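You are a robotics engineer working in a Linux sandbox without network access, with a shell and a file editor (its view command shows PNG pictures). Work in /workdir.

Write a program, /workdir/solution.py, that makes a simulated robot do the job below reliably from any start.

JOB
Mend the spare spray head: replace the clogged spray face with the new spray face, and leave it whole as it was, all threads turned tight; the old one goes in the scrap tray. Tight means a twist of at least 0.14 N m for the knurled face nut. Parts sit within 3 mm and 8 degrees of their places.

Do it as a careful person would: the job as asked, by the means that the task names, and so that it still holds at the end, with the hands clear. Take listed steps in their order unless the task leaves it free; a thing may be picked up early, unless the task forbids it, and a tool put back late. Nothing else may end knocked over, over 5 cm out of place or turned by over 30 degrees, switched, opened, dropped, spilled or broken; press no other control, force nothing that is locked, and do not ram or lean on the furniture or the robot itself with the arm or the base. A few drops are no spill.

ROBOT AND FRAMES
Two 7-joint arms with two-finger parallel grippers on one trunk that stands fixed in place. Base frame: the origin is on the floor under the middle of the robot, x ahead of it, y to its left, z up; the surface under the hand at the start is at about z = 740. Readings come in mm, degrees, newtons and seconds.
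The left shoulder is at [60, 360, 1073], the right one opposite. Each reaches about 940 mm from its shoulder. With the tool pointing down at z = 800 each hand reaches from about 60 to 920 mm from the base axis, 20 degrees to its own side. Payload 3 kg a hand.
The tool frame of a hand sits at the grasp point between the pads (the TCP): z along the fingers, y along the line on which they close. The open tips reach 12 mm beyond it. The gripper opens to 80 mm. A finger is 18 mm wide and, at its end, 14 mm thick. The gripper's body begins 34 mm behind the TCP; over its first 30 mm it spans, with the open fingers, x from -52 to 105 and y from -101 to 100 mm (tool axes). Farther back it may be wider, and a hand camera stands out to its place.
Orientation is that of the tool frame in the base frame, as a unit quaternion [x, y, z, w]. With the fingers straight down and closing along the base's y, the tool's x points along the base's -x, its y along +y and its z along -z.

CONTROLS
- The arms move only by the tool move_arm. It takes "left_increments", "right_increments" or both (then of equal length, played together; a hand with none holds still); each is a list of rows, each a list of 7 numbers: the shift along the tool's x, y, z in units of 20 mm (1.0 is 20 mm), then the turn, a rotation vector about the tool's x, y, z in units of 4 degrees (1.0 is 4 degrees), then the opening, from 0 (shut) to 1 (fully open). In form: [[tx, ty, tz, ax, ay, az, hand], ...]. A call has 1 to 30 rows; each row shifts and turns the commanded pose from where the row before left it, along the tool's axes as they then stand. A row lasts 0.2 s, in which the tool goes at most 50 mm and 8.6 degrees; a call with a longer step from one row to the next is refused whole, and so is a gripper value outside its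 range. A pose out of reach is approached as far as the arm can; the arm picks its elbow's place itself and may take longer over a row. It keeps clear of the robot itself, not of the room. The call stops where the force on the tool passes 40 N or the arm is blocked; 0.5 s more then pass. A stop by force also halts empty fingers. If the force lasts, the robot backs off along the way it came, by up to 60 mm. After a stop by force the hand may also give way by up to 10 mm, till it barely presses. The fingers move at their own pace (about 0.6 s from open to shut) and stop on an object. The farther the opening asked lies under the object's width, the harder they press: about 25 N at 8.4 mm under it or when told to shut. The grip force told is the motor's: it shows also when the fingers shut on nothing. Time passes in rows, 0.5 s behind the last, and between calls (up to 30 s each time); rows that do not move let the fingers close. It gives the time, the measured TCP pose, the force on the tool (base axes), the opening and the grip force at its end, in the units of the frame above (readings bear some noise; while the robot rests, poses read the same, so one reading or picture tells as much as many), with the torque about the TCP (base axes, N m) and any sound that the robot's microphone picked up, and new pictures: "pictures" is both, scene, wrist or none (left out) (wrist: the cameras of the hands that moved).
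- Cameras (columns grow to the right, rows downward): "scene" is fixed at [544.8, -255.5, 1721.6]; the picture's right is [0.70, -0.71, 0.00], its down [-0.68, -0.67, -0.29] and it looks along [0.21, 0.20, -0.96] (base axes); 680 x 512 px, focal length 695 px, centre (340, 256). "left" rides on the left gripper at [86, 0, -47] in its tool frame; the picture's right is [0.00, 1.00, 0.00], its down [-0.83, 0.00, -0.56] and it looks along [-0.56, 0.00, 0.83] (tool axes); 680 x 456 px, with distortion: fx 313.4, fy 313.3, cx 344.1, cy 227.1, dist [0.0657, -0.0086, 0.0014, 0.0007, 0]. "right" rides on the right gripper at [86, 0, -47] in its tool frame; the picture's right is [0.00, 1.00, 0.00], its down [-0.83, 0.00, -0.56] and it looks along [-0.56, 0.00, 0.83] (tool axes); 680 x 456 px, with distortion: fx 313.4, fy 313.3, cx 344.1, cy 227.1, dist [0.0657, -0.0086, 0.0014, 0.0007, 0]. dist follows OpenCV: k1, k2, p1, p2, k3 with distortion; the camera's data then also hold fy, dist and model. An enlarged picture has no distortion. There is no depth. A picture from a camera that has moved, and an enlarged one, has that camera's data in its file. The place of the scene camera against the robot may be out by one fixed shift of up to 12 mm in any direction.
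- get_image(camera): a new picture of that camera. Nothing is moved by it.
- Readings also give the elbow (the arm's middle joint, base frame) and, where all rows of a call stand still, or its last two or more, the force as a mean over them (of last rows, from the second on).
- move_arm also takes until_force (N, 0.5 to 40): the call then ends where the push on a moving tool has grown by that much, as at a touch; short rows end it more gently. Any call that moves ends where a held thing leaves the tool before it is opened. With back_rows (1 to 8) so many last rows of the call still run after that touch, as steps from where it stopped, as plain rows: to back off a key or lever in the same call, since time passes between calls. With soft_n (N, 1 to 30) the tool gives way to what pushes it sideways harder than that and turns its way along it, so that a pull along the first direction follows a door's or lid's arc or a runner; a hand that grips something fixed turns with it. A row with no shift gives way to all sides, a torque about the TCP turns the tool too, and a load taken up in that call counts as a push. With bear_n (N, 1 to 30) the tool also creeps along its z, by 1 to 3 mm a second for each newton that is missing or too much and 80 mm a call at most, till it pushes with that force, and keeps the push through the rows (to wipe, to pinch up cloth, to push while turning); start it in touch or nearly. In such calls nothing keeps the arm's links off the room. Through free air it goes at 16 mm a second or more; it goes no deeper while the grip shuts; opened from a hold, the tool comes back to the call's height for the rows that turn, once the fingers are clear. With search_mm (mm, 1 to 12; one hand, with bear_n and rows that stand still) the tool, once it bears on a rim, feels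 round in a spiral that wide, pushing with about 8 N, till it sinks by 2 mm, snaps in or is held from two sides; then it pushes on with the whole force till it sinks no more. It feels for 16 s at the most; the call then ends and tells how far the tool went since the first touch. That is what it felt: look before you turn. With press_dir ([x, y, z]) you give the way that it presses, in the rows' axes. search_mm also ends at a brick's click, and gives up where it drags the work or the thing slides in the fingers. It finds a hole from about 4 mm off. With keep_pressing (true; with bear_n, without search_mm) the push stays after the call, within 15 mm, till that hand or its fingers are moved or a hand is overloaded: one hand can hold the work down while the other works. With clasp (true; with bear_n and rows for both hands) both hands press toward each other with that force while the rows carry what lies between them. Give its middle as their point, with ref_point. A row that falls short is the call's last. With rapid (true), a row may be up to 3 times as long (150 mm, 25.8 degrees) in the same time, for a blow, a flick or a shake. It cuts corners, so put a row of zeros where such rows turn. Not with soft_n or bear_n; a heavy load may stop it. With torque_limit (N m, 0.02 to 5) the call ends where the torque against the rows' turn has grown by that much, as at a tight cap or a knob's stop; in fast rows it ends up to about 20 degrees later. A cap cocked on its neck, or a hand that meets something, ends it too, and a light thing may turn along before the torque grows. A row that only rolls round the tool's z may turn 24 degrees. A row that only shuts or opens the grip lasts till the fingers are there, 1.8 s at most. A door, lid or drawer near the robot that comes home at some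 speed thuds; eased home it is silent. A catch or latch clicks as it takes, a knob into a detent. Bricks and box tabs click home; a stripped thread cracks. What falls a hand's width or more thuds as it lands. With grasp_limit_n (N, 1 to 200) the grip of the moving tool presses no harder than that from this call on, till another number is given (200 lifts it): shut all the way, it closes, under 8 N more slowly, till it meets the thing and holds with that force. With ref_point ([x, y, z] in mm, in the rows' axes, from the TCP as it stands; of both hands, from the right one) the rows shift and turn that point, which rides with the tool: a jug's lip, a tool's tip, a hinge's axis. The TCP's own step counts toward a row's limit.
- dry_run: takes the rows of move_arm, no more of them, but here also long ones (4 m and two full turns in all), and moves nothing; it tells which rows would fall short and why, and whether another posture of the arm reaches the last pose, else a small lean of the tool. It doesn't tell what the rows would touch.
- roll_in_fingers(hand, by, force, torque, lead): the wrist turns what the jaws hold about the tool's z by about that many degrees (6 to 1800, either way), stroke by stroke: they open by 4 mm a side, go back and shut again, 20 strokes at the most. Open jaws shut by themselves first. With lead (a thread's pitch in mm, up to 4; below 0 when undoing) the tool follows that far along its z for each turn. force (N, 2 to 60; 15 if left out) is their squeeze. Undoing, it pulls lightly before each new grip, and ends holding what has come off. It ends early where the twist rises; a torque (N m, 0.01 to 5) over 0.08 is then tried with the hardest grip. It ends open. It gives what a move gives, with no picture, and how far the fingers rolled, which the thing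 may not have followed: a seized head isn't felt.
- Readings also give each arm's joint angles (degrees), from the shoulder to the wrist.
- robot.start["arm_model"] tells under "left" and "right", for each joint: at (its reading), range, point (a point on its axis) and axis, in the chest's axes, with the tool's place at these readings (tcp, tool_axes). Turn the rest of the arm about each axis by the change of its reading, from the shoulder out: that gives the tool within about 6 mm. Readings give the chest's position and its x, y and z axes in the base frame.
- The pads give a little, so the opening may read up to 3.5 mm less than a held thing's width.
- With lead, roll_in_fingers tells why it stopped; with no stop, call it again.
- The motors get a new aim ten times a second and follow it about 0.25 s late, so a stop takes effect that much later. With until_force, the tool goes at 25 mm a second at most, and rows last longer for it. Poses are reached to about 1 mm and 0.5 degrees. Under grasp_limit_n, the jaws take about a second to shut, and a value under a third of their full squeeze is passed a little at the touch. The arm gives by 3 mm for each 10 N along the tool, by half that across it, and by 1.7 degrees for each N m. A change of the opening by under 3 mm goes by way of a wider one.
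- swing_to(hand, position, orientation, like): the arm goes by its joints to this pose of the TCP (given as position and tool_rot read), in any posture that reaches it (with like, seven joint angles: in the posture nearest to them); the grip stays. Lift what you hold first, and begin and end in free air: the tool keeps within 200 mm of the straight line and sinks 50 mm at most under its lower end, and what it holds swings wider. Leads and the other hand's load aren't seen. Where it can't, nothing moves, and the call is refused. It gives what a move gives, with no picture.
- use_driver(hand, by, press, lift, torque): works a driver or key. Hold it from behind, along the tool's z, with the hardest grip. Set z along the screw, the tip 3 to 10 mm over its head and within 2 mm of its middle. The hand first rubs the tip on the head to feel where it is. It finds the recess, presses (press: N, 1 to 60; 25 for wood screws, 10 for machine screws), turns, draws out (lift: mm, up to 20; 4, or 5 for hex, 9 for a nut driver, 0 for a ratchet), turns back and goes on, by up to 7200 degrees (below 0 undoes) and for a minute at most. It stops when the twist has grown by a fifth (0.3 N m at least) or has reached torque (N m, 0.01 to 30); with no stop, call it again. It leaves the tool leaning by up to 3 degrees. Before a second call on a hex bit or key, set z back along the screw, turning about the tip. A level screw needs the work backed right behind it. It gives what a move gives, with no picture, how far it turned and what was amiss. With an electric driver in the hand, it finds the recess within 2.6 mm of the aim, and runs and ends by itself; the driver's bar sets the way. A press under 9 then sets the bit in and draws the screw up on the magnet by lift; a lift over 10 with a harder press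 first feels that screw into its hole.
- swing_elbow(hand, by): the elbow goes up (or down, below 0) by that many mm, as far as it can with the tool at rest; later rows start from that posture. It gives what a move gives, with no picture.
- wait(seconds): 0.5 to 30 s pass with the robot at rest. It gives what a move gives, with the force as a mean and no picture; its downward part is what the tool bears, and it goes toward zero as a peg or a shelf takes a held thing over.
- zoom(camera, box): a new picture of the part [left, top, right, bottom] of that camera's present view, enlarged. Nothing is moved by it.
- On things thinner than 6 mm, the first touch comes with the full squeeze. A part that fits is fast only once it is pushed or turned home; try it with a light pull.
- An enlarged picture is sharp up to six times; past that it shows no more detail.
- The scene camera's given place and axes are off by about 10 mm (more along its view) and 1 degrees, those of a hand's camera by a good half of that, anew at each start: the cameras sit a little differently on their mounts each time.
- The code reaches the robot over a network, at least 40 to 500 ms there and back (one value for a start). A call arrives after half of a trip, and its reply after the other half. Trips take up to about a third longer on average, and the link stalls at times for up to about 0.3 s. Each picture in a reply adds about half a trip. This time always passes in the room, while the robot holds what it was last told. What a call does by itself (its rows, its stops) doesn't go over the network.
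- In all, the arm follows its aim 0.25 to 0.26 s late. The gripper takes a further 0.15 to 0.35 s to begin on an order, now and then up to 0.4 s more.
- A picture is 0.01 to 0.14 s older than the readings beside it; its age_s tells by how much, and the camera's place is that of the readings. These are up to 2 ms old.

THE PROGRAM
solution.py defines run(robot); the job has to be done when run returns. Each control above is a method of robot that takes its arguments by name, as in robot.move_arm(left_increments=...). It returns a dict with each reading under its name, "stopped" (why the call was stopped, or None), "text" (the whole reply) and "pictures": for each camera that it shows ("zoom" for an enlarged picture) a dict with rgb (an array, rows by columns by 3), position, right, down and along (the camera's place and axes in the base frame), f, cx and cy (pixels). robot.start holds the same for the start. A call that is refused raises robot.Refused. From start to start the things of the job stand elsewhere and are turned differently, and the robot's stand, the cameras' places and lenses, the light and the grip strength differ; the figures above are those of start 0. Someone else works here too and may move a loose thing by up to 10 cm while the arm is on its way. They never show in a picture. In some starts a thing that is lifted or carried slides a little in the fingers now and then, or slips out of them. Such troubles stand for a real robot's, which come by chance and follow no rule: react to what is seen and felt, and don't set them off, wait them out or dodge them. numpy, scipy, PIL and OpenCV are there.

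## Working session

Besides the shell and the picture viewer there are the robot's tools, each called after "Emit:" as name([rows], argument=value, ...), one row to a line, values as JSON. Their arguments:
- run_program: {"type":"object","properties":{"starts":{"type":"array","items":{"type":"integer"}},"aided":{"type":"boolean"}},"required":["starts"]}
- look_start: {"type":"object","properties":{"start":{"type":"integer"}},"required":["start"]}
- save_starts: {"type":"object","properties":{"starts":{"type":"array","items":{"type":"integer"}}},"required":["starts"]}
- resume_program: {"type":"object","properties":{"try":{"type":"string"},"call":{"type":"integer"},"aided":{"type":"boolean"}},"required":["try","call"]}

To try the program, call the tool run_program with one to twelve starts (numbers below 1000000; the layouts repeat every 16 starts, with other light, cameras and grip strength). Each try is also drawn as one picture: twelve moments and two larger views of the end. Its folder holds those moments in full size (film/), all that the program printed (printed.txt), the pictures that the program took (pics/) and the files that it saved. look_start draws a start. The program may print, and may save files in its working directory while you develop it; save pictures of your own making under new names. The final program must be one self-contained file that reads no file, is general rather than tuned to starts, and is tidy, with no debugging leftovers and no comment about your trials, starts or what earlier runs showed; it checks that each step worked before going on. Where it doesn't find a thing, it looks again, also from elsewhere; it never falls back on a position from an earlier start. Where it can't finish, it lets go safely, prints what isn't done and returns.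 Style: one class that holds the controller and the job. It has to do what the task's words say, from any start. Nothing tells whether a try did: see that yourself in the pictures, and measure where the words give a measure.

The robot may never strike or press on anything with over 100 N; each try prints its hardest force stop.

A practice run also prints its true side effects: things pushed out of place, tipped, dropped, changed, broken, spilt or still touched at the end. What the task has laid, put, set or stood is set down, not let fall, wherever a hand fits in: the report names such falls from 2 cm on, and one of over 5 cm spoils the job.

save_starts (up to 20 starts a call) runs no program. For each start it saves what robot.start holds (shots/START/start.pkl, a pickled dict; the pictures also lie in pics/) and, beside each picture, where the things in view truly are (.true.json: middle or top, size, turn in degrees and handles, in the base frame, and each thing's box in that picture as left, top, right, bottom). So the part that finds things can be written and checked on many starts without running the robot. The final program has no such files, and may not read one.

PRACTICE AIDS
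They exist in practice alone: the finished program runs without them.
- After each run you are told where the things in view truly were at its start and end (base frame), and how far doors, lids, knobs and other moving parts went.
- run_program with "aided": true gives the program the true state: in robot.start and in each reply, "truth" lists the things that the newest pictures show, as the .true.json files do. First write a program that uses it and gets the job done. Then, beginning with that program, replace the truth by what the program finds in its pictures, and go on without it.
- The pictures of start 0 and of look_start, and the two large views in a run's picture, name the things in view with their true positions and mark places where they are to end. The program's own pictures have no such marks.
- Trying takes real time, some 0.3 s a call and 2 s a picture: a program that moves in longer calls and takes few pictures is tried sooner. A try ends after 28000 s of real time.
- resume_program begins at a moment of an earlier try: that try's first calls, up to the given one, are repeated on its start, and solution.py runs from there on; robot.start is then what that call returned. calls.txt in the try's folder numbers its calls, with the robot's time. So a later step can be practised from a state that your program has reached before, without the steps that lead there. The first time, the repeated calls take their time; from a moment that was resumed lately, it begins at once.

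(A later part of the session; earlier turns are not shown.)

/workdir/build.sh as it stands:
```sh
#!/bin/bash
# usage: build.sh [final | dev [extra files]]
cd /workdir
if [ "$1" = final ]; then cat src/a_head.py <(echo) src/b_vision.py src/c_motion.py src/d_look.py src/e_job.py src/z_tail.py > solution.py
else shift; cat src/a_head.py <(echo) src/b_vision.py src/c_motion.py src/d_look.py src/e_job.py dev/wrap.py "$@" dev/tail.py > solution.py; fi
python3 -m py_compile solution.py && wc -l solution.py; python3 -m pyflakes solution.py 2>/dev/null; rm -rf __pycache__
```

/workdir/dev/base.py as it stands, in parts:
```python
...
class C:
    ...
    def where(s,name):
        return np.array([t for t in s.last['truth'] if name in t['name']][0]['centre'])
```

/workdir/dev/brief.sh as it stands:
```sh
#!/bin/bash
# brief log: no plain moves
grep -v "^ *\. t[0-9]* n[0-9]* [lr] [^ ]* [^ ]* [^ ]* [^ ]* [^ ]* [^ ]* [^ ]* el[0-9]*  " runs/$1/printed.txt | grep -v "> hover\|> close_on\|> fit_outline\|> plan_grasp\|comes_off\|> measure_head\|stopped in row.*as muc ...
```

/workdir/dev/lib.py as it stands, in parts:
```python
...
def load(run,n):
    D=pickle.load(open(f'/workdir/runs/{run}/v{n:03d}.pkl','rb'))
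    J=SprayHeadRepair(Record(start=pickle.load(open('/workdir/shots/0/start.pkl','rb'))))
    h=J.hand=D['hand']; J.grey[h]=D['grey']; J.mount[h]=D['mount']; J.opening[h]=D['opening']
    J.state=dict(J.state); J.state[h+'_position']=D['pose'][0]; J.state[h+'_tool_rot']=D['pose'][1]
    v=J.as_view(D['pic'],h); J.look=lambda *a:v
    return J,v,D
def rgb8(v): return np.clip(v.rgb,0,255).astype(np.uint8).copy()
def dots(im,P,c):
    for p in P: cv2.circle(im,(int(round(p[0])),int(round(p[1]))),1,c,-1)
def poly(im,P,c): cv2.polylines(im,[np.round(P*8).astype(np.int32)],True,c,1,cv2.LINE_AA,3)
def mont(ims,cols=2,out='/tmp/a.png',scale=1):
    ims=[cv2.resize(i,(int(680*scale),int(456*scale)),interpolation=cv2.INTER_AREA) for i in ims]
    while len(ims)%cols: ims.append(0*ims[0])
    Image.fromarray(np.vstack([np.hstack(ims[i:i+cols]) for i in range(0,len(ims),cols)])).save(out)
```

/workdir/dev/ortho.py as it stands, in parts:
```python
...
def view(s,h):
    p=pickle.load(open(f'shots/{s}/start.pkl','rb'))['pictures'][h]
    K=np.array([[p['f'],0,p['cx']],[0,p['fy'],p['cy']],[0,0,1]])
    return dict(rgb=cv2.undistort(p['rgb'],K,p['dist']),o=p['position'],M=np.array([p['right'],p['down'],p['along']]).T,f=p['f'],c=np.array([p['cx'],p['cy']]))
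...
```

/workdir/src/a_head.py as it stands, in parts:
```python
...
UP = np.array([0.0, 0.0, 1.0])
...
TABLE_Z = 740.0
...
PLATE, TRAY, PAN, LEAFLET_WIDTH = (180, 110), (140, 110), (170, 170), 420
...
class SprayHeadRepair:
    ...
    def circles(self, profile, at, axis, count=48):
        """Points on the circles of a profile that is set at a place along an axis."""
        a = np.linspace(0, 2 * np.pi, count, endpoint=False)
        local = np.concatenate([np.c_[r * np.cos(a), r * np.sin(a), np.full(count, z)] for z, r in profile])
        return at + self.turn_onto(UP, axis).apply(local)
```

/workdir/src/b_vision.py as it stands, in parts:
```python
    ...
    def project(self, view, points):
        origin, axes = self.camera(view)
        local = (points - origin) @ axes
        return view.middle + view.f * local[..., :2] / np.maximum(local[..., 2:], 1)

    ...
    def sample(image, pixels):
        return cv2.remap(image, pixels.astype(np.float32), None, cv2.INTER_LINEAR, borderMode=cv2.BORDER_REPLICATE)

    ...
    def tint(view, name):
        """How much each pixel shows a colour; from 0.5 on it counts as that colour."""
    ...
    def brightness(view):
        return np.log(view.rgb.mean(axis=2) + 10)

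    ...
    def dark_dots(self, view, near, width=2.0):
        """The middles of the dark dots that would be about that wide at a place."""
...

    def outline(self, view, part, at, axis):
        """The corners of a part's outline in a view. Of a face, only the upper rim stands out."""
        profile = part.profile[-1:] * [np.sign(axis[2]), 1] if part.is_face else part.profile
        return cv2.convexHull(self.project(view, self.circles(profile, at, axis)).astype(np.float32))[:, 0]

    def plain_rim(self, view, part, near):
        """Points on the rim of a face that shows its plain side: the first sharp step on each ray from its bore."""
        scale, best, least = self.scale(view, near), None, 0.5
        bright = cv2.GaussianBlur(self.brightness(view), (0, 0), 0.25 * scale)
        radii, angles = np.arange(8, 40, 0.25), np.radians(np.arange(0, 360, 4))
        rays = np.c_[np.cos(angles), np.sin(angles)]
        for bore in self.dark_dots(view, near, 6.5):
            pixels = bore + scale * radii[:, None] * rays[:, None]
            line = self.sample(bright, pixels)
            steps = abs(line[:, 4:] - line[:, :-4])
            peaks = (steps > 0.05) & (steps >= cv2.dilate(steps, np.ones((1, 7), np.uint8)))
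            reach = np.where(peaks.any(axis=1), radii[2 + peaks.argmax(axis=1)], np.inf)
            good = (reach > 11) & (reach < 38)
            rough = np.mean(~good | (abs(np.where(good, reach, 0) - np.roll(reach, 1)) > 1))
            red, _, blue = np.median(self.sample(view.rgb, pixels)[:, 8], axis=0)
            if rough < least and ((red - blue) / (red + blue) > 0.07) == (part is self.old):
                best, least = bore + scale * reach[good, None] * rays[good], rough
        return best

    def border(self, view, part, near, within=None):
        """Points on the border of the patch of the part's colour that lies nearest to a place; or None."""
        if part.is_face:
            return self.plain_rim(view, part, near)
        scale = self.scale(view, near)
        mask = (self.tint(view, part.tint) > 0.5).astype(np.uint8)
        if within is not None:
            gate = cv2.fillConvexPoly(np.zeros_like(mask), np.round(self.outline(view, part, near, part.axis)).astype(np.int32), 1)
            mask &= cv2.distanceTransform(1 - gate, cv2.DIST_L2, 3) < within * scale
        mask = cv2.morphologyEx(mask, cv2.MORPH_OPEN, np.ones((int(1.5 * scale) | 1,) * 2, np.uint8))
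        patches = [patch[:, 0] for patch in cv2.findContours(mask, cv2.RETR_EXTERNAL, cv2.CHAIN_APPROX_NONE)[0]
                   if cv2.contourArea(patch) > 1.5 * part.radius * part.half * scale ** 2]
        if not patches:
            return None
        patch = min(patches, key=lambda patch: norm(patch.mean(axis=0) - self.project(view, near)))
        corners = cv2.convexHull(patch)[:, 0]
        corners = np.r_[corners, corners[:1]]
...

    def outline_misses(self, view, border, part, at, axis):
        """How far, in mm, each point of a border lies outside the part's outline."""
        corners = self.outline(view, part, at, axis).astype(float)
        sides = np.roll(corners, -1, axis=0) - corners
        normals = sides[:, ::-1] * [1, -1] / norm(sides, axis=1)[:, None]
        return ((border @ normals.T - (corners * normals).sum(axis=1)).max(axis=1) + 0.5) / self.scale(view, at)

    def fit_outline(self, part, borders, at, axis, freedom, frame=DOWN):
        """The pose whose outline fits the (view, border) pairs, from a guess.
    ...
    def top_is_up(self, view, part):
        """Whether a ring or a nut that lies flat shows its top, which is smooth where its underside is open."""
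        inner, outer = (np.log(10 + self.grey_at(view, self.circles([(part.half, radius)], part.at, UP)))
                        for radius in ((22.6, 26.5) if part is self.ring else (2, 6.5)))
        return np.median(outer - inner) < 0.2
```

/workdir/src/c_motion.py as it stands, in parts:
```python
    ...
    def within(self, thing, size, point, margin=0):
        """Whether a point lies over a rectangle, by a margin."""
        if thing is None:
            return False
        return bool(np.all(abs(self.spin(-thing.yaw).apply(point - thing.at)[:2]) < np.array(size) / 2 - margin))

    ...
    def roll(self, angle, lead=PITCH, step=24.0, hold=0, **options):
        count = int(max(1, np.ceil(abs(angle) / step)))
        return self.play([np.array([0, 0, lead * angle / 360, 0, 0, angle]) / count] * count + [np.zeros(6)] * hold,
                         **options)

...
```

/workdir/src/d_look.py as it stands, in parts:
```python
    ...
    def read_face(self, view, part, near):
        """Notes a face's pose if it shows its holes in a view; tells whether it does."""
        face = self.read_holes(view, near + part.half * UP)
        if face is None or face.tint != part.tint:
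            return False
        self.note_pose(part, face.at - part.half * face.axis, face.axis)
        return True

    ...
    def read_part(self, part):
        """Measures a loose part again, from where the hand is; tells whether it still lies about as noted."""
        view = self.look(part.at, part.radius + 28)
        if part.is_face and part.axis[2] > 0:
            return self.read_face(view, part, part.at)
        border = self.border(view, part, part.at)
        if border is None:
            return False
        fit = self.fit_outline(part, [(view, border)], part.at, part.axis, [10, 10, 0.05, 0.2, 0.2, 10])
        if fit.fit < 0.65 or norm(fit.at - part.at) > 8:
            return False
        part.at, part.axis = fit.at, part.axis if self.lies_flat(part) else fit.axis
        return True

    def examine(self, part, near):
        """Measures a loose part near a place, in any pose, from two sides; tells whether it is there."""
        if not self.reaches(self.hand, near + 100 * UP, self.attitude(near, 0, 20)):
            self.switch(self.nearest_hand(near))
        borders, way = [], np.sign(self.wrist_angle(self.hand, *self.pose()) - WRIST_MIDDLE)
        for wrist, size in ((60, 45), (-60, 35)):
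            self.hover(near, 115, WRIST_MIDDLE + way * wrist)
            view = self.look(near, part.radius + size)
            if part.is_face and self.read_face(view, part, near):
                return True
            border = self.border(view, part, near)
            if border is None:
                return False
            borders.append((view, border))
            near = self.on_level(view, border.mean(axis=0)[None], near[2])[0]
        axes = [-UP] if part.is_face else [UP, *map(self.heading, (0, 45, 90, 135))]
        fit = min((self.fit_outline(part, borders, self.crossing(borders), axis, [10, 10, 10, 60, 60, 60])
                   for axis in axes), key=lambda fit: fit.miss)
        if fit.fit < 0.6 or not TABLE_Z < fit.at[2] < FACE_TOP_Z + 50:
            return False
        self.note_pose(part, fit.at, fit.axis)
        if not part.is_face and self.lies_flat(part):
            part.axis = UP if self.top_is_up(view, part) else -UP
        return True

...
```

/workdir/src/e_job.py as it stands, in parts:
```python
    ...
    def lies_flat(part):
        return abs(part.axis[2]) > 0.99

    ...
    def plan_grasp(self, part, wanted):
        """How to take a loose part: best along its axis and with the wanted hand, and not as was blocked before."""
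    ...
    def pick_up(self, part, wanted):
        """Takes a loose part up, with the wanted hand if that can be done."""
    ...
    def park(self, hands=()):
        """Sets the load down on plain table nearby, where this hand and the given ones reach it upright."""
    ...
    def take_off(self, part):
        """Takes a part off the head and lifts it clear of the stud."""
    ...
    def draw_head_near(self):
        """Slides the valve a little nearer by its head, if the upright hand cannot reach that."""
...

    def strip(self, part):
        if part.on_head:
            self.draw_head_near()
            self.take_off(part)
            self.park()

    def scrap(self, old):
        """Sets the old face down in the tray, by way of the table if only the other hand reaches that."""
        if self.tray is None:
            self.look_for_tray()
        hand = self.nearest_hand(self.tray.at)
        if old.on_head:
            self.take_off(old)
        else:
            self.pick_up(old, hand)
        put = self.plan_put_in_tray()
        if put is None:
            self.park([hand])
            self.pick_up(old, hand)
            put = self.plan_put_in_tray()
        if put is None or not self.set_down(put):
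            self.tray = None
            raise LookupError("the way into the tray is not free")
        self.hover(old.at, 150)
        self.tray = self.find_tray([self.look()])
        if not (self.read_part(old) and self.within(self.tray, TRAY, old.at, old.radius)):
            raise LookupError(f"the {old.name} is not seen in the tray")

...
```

View /tmp/a.png

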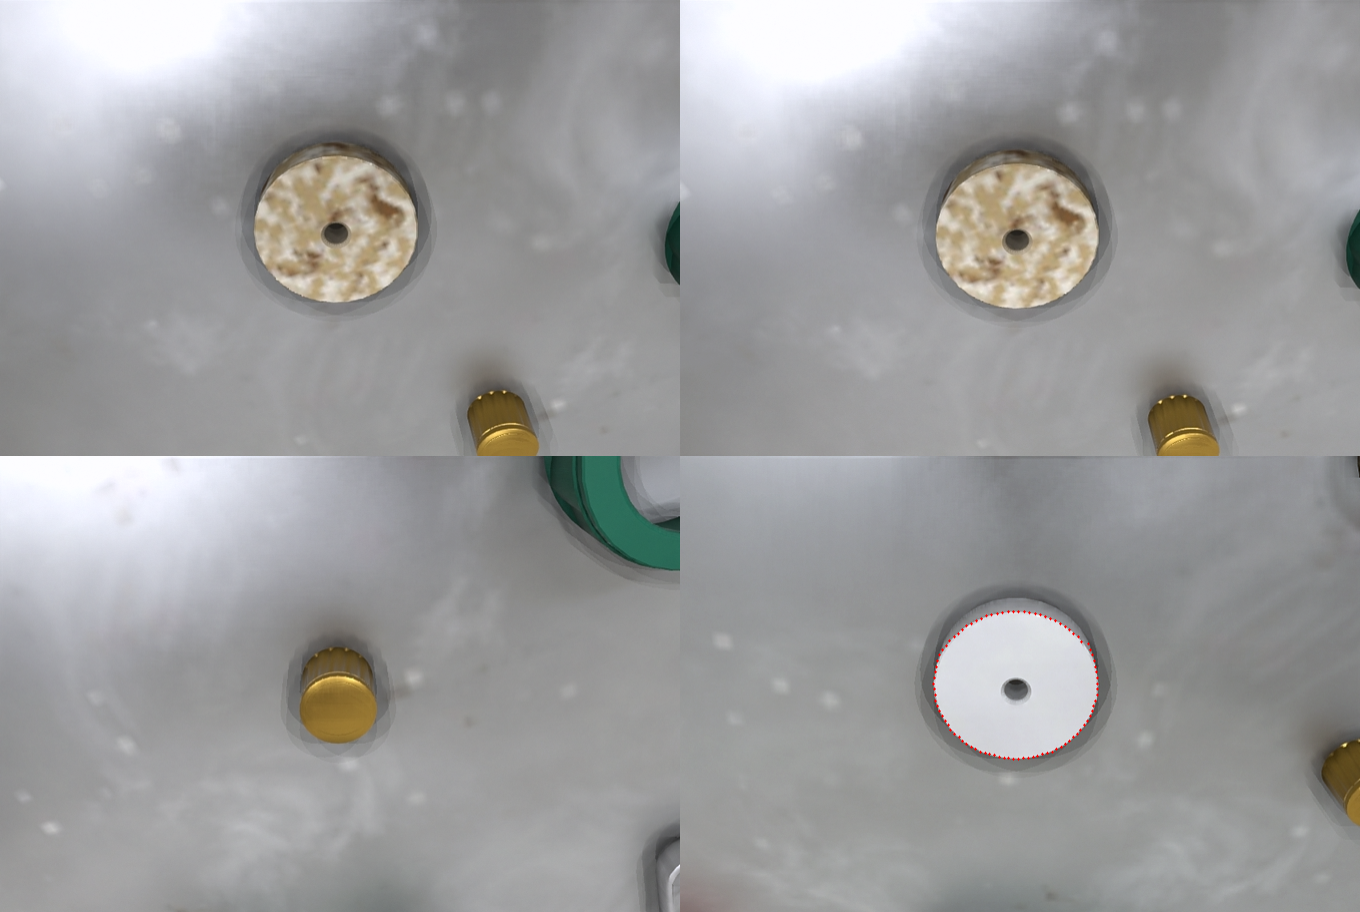

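```bash
cd /workdir && python3 - <<'E'
p='src/b_vision.py'; s=open(p).read()
a=s.index("    def outline(self"); b=s.index("    def outline_misses")
s=s[:a]+'''    def outline(self, view, part, at, axis):
        """The corners of a part's outline in a view. Of the new face, only the upper rim stands out."""
        profile = part.profile[-1:] * [np.sign(axis[2]), 1] if part is self.new else part.profile
        return cv2.convexHull(self.project(view, self.circles(profile, at, axis)).astype(np.float32))[:, 0]

    def plain_rim(self, view, near):
        """Points on the rim of the new face's plain side: the first sharp step on each ray from its bore."""
        scale, best, least = self.scale(view, near), None, 0.5
        bright = cv2.GaussianBlur(self.brightness(view), (0, 0), 0.25 * scale)
        radii, angles = np.arange(8, 40, 0.25), np.radians(np.arange(0, 360, 4))
        rays = np.c_[np.cos(angles), np.sin(angles)]
        for bore in self.dark_dots(view, near, 6.5):
            line = self.sample(bright, bore + scale * radii[:, None] * rays[:, None])
            steps = abs(line[:, 4:] - line[:, :-4])
            peaks = (steps > 0.05) & (steps >= cv2.dilate(steps, np.ones((1, 7), np.uint8)))
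            reach = np.where(peaks.any(axis=1), radii[2 + peaks.argmax(axis=1)], np.inf)
            good = (reach > 11) & (reach < 38)
            rough = np.mean(~good | (abs(np.where(good, reach, 0) - np.roll(reach, 1)) > 1))
            if rough < least:
                best, least = bore + scale * reach[good, None] * rays[good], rough
        return best

    def border(self, view, part, near, within=None):
        """Points on the border of the patch of the part's colour that lies nearest to a place; or None."""
        if part is self.new:
            return self.plain_rim(view, near)
        scale = self.scale(view, near)
        mask = (self.tint(view, part.tint) > 0.5).astype(np.uint8)
        if part is self.old:
            mask = cv2.morphologyEx(mask, cv2.MORPH_CLOSE, np.ones((int(5 * scale) | 1,) * 2, np.uint8))
        if within is not None:
            corners = np.round(self.outline(view, part, near, part.axis)).astype(np.int32)
            outside = cv2.fillConvexPoly(np.ones_like(mask), corners, 0)
            mask &= cv2.distanceTransform(outside, cv2.DIST_L2, 3) < within * scale
        mask = cv2.morphologyEx(mask, cv2.MORPH_OPEN, np.ones((int(1.5 * scale) | 1,) * 2, np.uint8))
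        patches = [patch[:, 0] for patch in cv2.findContours(mask, cv2.RETR_EXTERNAL, cv2.CHAIN_APPROX_NONE)[0]
                   if cv2.contourArea(patch) > 1.5 * part.radius * part.half * scale ** 2]
        if not patches:
            return None
        patch = min(patches, key=lambda patch: norm(patch.mean(axis=0) - self.project(view, near)))
        corners = cv2.convexHull(patch)[:, 0]
        corners = np.r_[corners, corners[:1]]
        way = np.r_[0, np.cumsum(norm(np.diff(corners, axis=0), axis=1))]
        points = np.column_stack([np.interp(np.linspace(0, way[-1], 140), way, line) for line in corners.T])
        points = points[np.all((points > 8) & (points < np.array(mask.shape[::-1]) - 9), axis=1)
                        & (norm(points[:, None] - patch, axis=2).min(axis=1) < 2.5 * scale)]
        return points if len(points) > 40 else None

'''+s[b:]
open(p,'w').write(s)
E
cat > /tmp/t.py <<'E'
exec(open('/workdir/dev/lib.py').read())
ims=[]
for n,pn,near in ((36,'old',[519.9,-39.1,746]),(38,'old',[518,-38,746])):
    J,v,D=load('013_start12',n); part=getattr(J,pn); near=np.array(near,float)
    im=rgb8(v); b=J.border(v,part,near)
    if b is not None:
        dots(im,b,(255,0,0)); f=J.fit_outline(part,[(v,b)],near,-UP,[10,10,0.05,.2,.2,10]); print(f); poly(im,J.outline(v,part,f.at,f.axis),(0,0,255))
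    ims.append(im); ims.append(np.dstack([(J.tint(v,'tan')*255).astype(np.uint8)]*3))
mont(ims)
E
python3 /tmp/t.py; ls runs/013_start6 | head -80 | tr '\n' ' '; dev/brief.sh 013_start6 | grep -n "clogged" | head -40
```

```text
namespace(at=array([519.69, -38.99, 746.  ]), axis=array([-0.,  0., -1.]), fit=np.float64(0.95), miss=np.float64(0.18026980673056742))
namespace(at=array([519.82, -38.92, 746.  ]), axis=array([-0., -0., -1.]), fit=np.float64(0.9785714285714285), miss=np.float64(0.16952767807485705))
calls.txt film film.png pics printed.txt solution.py v001.pkl v002.pkl v003.pkl v004.pkl v005.pkl v006.pkl v007.pkl v008.pkl v009.pkl v010.pkl v011.pkl v012.pkl v013.pkl v014.pkl v015.pkl v016.pkl v017.pkl v018.pkl v019.pkl v020.pkl v021.pkl v022.pkl v023.pkl v024.pkl v025.pkl v026.pkl v027.pkl v028.pkl v029.pkl v030.pkl v031.pkl v032.pkl v033.pkl v034.pkl v035.pkl v036.pkl 175:> take_off clogged spray face
178: < close_on None offset [-0.4, 0.0, 8.0][-0.01, 0.0, -1.0] at [654.7, 51.9, 824.0] true clogged s[655, 52, 824]y-92t0 
182: < close_on None offset [0.7, -0.0, 7.6][0.0, 0.01, 1.0] at [475.9, -8.4, 914.1] true clogged s[476, -8, 914]y-1t90 
186:FAIL the clogged spray face has left the fingers f.load else 45):
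199:LookupError: the clogged spray face has left the fingers
```

View /tmp/a.png

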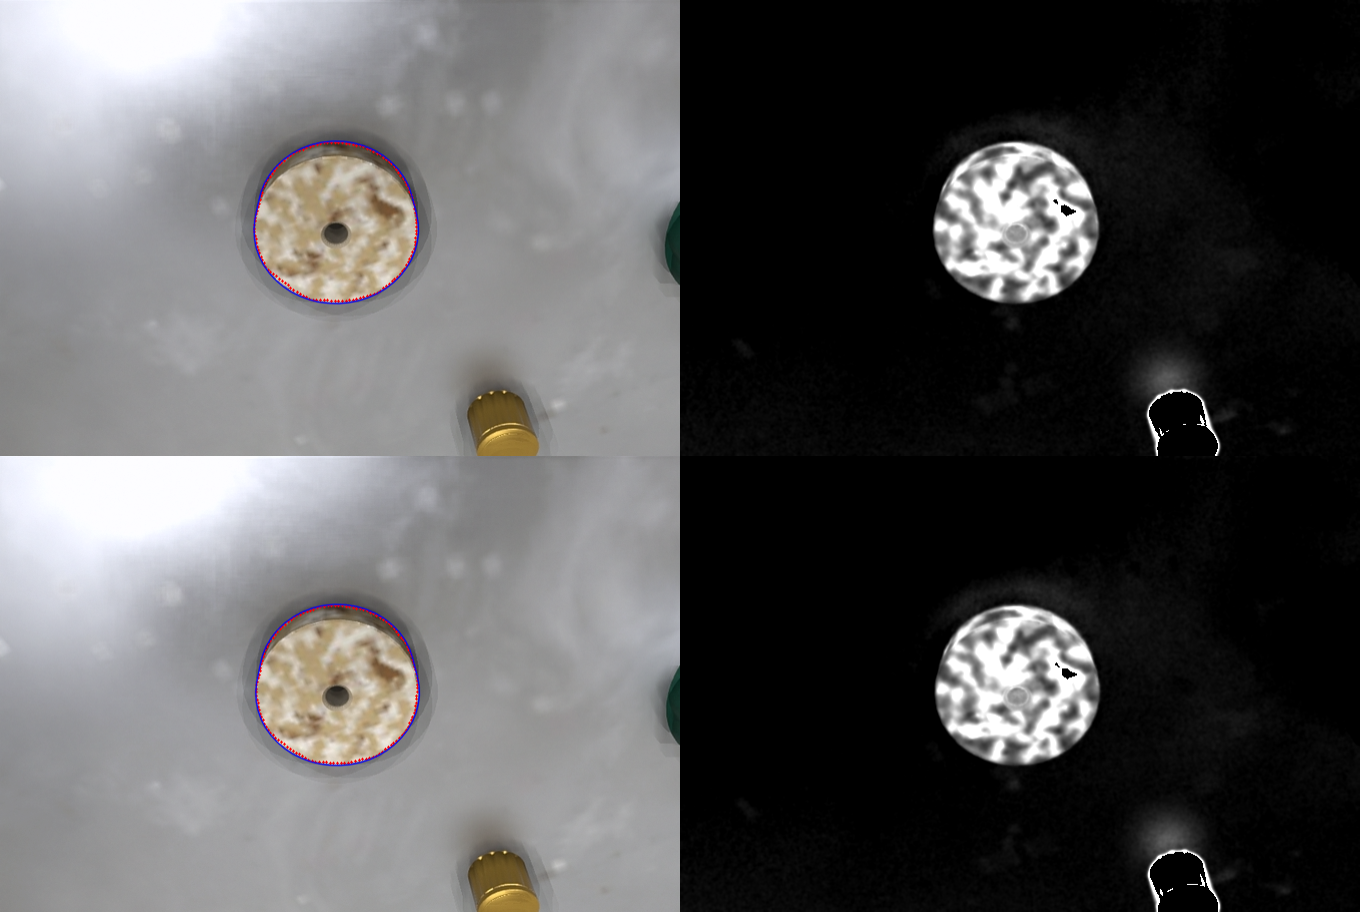

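```bash
cd /workdir && python3 - <<'E'
p='src/d_look.py'; s=open(p).read()
s=s.replace("""        axes = [-UP] if part.is_face else [UP, *map(self.heading, (0, 45, 90, 135))]
""","""        axes = [-UP] if part is self.new else [-UP if part.is_face else UP, *map(self.heading, (0, 45, 90, 135))]
""")
s=s.replace("""        if not part.is_face and self.lies_flat(part):
            part.axis = UP if self.top_is_up(view, part) else -UP
""","""        if self.lies_flat(part):
            part.axis = UP if not part.is_face and self.top_is_up(view, part) else -UP
""")
s=s.replace("""        if part.is_face and part.axis[2] > 0:
            return self.read_face(view, part, part.at)
""","""        if part.is_face and part.axis[2] > 0.5:
            return self.read_face(view, part, part.at)
""")
open(p,'w').write(s)
p='src/e_job.py'; s=open(p).read()
s=s.replace("""    def strip(self, part):
        if part.on_head:
            self.draw_head_near()
            self.take_off(part)
            self.park()
""","""    def strip(self, part):
        \"\"\"Gets a part off the head and out of the way.\"\"\"
        if part.on_head:
            self.draw_head_near()
            self.take_off(part)
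        elif norm((part.at - self.head)[:2]) < 70 and part.at[2] > TABLE_Z + 50:
            self.pick_up(part, self.main)
        if self.load:
            self.park()
""")
s=s.replace("""            self.take_off(old)
        else:
            self.pick_up(old, hand)
""","""            self.take_off(old)
        elif self.within(self.tray, TRAY, old.at, 20) and self.plan_grasp(old, hand) is None:
            return
        else:
            self.pick_up(old, hand)
""")
open(p,'w').write(s)
E
./build.sh dev dev/exp_flip.py
```

```text
1470 solution.py
```

Emit:
run_program(starts=[12,8], aided=true)

```text
start 12: the program ran to its end; ended at 797 s after 367 calls; force stops 0; side effects: none; picture: runs/014_start12/film.png
truly, at the start (base frame, mm): spare spray valve middle [797.0, -91.0, 791.0], turned -101.0 degrees; new spray face middle [671.0, 155.0, 746.0], turned 144.0 degrees; bumper ring middle [805.0, -52.0, 820.0], turned -101.0 degrees; knurled face nut middle [805.0, -52.0, 840.0], turned -101.0 degrees; clogged spray face middle [805.0, -52.0, 824.0], turned -101.0 degrees; scrap top [812.0, -326.0, 744.0], turned -80.0 degrees; spare parts pan middle [805.0, 150.0, 747.0], turned -90.0 degrees
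truly, at the end (base frame, mm): spare spray valve middle [794.0, -90.0, 791.0], turned -99.0 degrees; new spray face middle [800.0, -51.0, 824.0], turned 156.0 degrees; bumper ring middle [581.0, 81.0, 754.0], turned -123.0 degrees; knurled face nut middle [620.0, -21.0, 750.0], turned -164.0 degrees; clogged spray face middle [818.0, -330.0, 750.0], turned 44.0 degrees; scrap top [812.0, -326.0, 744.0], turned -80.0 degrees; spray head leaflet middle [1025.0, -3.0, 873.0], turned -93.0 degrees; spare parts pan middle [805.0, 150.0, 747.0], turned -90.0 degrees; scrap tray middle [812.0, -326.0, 756.0], turned -80.0 degrees; blue tape gun middle [764.0, 645.0, 769.0], turned 5.0 degrees; brown carton right bottom flap middle [645.0, 843.0, 744.0], turned to -0.0 degrees (shut 90.0, open 0.0)
truly, parts that move: brown carton right bottom flap turns from 90 (shut) to 0 (open) degrees: -0 at the start, -0 to -0 on the way, -0 at the end
,37,-46 el1131  
   . t757 n20 l 465.9,517.6,998.3 e-0.1,-0.0,0 F0.1,-0.6,0.1 Tz-0.04 o79.7 g0.0 j124,144,-25,52,-2 el1381  
   SWING 761.6 [-24.2, -13.0, 2.9, 144.4, 1.0, 48.4, -22.2] None
 > lower_onto_head new spray face 0 12.00 -6
  . t768 n27 r 805.7,-52.6,889.5 e0.1,0.0,22 F-0.9,-0.1,-0.1 Tz0.01 o45.6 g24.7 j15,28,-14,80,3 el1088  new spray[806, -52, 882]y157t1
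  > measure_head
   view 47
  < measure_head None [806.4, -51.6, 830.0][0.83, 4.3, 1.28, 0.07, 0.48, 0.77] true spare spr[797, -91, 791]y-101t0 new spray[806, -52, 883]y157t1 bumper ri[581, 81, 754]y-123t0 knurled f[620, -21, 750]y-164t0 clogged s[818, -330, 750]y44t180 cpu0.1
  > measure_load
   view 48
  < measure_load None offset [-1.6, -0.3, 6.7][-0.01, 0.01, -1.0] at [807.3, -52.3, 882.8] true new spray[806, -52, 883]y157t1 cpu0.1
  . t770 n4 r 804.3,-52.0,858.3 e0.6,-0.2,22 F0.0,0.1,-0.2 Tz0.01 o45.6 g24.5 j16,38,-16,72,4 el1102  new spray[805, -52, 851]y157t0
  . t770 n1 r 804.6,-51.2,856.7 e0.6,-0.1,22 F-0.4,0.3,-0.6 Tz-0.02 o45.6 g25.0 j16,36,-16,73,4 el1096  new spray[805, -51, 850]y157t0
  . t771 n1 r 805.2,-52.0,858.1 e0.8,-0.9,22 F0.7,0.1,0.6 Tz0.02 o45.6 g25.4 j16,40,-16,71,4 el1111  new spray[806, -52, 851]y157t1
  . t772 n10 r 804.9,-51.5,853.5 e0.8,-0.9,22 F-0.4,0.6,0.6 Tz0.02 o45.6 g25.1 j16,40,-16,70,4 el1107 stopped in row 3 (right hand): the force on the tool changed by as much as was asked; the commanded pose now lies on the row's line, as far along as t new spray[805, -51, 846]y157t1
  > press 8 3
   . t791 n3 r 800.4,-50.8,831.1 e0.9,-1.0,21 F0.7,0.5,5.9 Tz0.02 o45.6 g25.3 j15,44,-15,66,6 el1108 the right tool went since the first touch: [-4.7, 0.8, -0.4] new spray[801, -50, 824]y156t0
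 > press 10
  . t793 n8 r 800.3,-50.8,831.1 e0.9,-1.0,21 F-0.7,-0.5,9.6 Tz0.01 o45.6 g25.0 j15,44,-15,66,6 el1109  new spray[801, -50, 824]y156t0
 > let_go_on_head new spray face
  . t794 n1 r 800.2,-51.0,831.0 e0.9,-1.0,21 F0.0,0.1,-0.1 Tz0.0 o67.9 g0.0 j15,45,-15,66,6 el1111  
  . t796 n2 r 799.0,-50.2,864.3 e1.0,-0.5,21 F-0.3,0.2,-0.3 Tz0.04 o67.9 g0.1 j15,45,-14,69,6 el1130  
 > hover [806.4, -51.6, 830.0] 65 0.00
  . t797 n4 r 796.0,-56.1,895.1 e3.7,-9.4,22 F-0.1,0.4,1.1 Tz-0.01 o80.0 g0.1 j16,68,-16,51,7 el1200  
 > measure_head
  view 49
 < measure_head None [801.5, -50.6, 830.0][0.83, 4.3, 1.28, 0.07, 0.48, 0.77] true spare spr[794, -90, 791]y-99t0 new spray[800, -51, 824]y156t0 bumper ri[581, 81, 754]y-123t0 knurled f[620, -21, 750]y-164t0 clogged s[818, -330, 750]y44t180 cpu0.1

start 8: the program ran to its end; ended at 749 s after 342 calls; force stops 0; side effects: none; picture: runs/014_start8/film.png
truly, at the start (base frame, mm): spare spray valve middle [639.0, -40.0, 791.0], turned -65.0 degrees; new spray face middle [589.0, 192.0, 746.0], turned 18.0 degrees; bumper ring middle [622.0, -3.0, 820.0], turned -65.0 degrees; knurled face nut middle [622.0, -3.0, 840.0], turned -65.0 degrees; clogged spray face middle [622.0, -3.0, 824.0], turned -65.0 degrees; scrap top [732.0, -262.0, 744.0], turned -94.0 degrees; scrap tray middle [732.0, -262.0, 756.0], turned -94.0 degrees; spare parts pan middle [705.0, 200.0, 747.0], turned -90.0 degrees
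truly, at the end (base frame, mm): spare spray valve middle [639.0, -39.0, 791.0], turned -65.0 degrees; new spray face middle [621.0, -3.0, 824.0], turned -101.0 degrees; bumper ring middle [500.0, -101.0, 754.0], turned -20.0 degrees; knurled face nut middle [500.0, 99.0, 750.0], turned 133.0 degrees; clogged spray face middle [738.0, -263.0, 750.0], turned 17.0 degrees; scrap top [732.0, -262.0, 744.0], turned -94.0 degrees; spare parts pan middle [705.0, 200.0, 747.0], turned -90.0 degrees; spray head leaflet middle [931.0, 21.0, 873.0], turned -86.0 degrees; scrap tray middle [732.0, -262.0, 756.0], turned -94.0 degrees; blue tape gun middle [664.0, 695.0, 769.0], turned 5.0 degrees
9,9,48,-6 el1294  new spray[625, -2, 881]y-101t1
  > measure_head
   view 48
  < measure_head None [622.4, -3.4, 830.0][-0.24, 5.4, -5.71, 0.25, 0.07, 0.81] true spare spr[639, -39, 791]y-65t0 new spray[625, -2, 881]y-101t0 bumper ri[500, -101, 754]y-20t0 knurled f[500, 99, 750]y133t0 clogged s[738, -263, 750]y17t180 cpu0.1
  > measure_load
   view 49
  < measure_load None offset [-1.8, -0.8, 7.8][-0.0, 0.0, -1.0] at [626.5, -1.8, 880.8] true new spray[625, -2, 881]y-101t0 cpu0.1
  . t733 n4 r 619.2,-3.6,858.7 e0.5,0.3,33 F-0.4,1.0,-0.1 Tz0.03 o45.8 g35.7 j-11,101,10,44,-6 el1281  new spray[620, -3, 851]y-101t0
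  . t734 n1 r 620.7,-4.6,858.1 e0.0,0.0,33 F-1.0,0.2,0.6 Tz-0.05 o45.8 g35.9 j-11,101,9,44,-6 el1281  new spray[621, -4, 851]y-101t0
  . t735 n1 r 619.9,-3.5,858.9 e0.5,0.3,33 F0.0,-0.4,0.2 Tz0.03 o45.8 g35.3 j-11,101,10,44,-6 el1287  new spray[621, -3, 851]y-101t0
  . t736 n1 r 620.6,-4.1,859.7 e0.0,-0.1,33 F-0.4,-0.2,0.5 Tz0.0 o45.8 g35.7 j-11,101,9,44,-6 el1281  new spray[621, -4, 852]y-101t1
  . t737 n1 r 621.0,-3.7,859.2 e0.5,0.3,33 F0.9,-0.4,0.8 Tz-0.01 o45.8 g35.4 j-10,100,10,45,-6 el1283  new spray[622, -3, 852]y-101t0
  . t738 n1 r 620.3,-4.3,859.3 e0.0,-0.1,33 F-0.5,0.8,-0.5 Tz0.01 o45.8 g35.6 j-11,101,9,44,-6 el1288  new spray[621, -4, 852]y-101t1
  . t739 n1 r 620.4,-3.7,858.6 e0.5,0.3,33 F-0.7,-0.6,0.2 Tz0.0 o45.8 g36.1 j-10,101,10,44,-6 el1282  new spray[621, -3, 851]y-101t0
  . t742 n10 r 620.7,-3.1,831.3 e0.5,0.3,33 F-1.1,-1.4,0.0 Tz0.0 o45.8 g36.1 j-10,100,10,42,-6 el1269 stopped in row 10 (right hand): the force on the tool changed by as much as was asked; the commanded pose now lies on the row's line, as far along as  new spray[622, -3, 824]y-101t0
 > press 10
  . t744 n8 r 620.7,-3.1,831.3 e0.4,0.2,33 F-2.6,-4.0,9.6 Tz-0.01 o45.8 g35.5 j-10,100,10,42,-6 el1268  new spray[622, -3, 824]y-101t0
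 > let_go_on_head new spray face
  . t746 n1 r 620.6,-3.1,831.3 e0.4,0.2,33 F-0.3,-0.2,0.1 Tz0.0 o67.8 g0.0 j-10,100,10,42,-6 el1266  
  . t747 n2 r 620.5,-3.4,863.6 e0.4,0.1,33 F1.2,-0.9,-1.4 Tz0.0 o67.8 g0.1 j-10,101,9,45,-6 el1285  
 > hover [622.4, -3.4, 830.0] 65 0.00
  . t748 n2 r 622.0,-3.1,895.7 e0.0,-0.1,33 F-0.1,1.2,0.4 Tz0.02 o79.6 g0.1 j-11,100,8,48,-5 el1297  
 > measure_head
  view 50
 < measure_head None [622.6, -2.9, 830.0][-0.24, 5.4, -5.71, 0.25, 0.07, 0.81] true spare spr[639, -39, 791]y-65t0 new spray[621, -3, 824]y-101t0 bumper ri[500, -101, 754]y-20t0 knurled f[500, 99, 750]y133t0 clogged s[738, -263, 750]y17t180 cpu0.1
```

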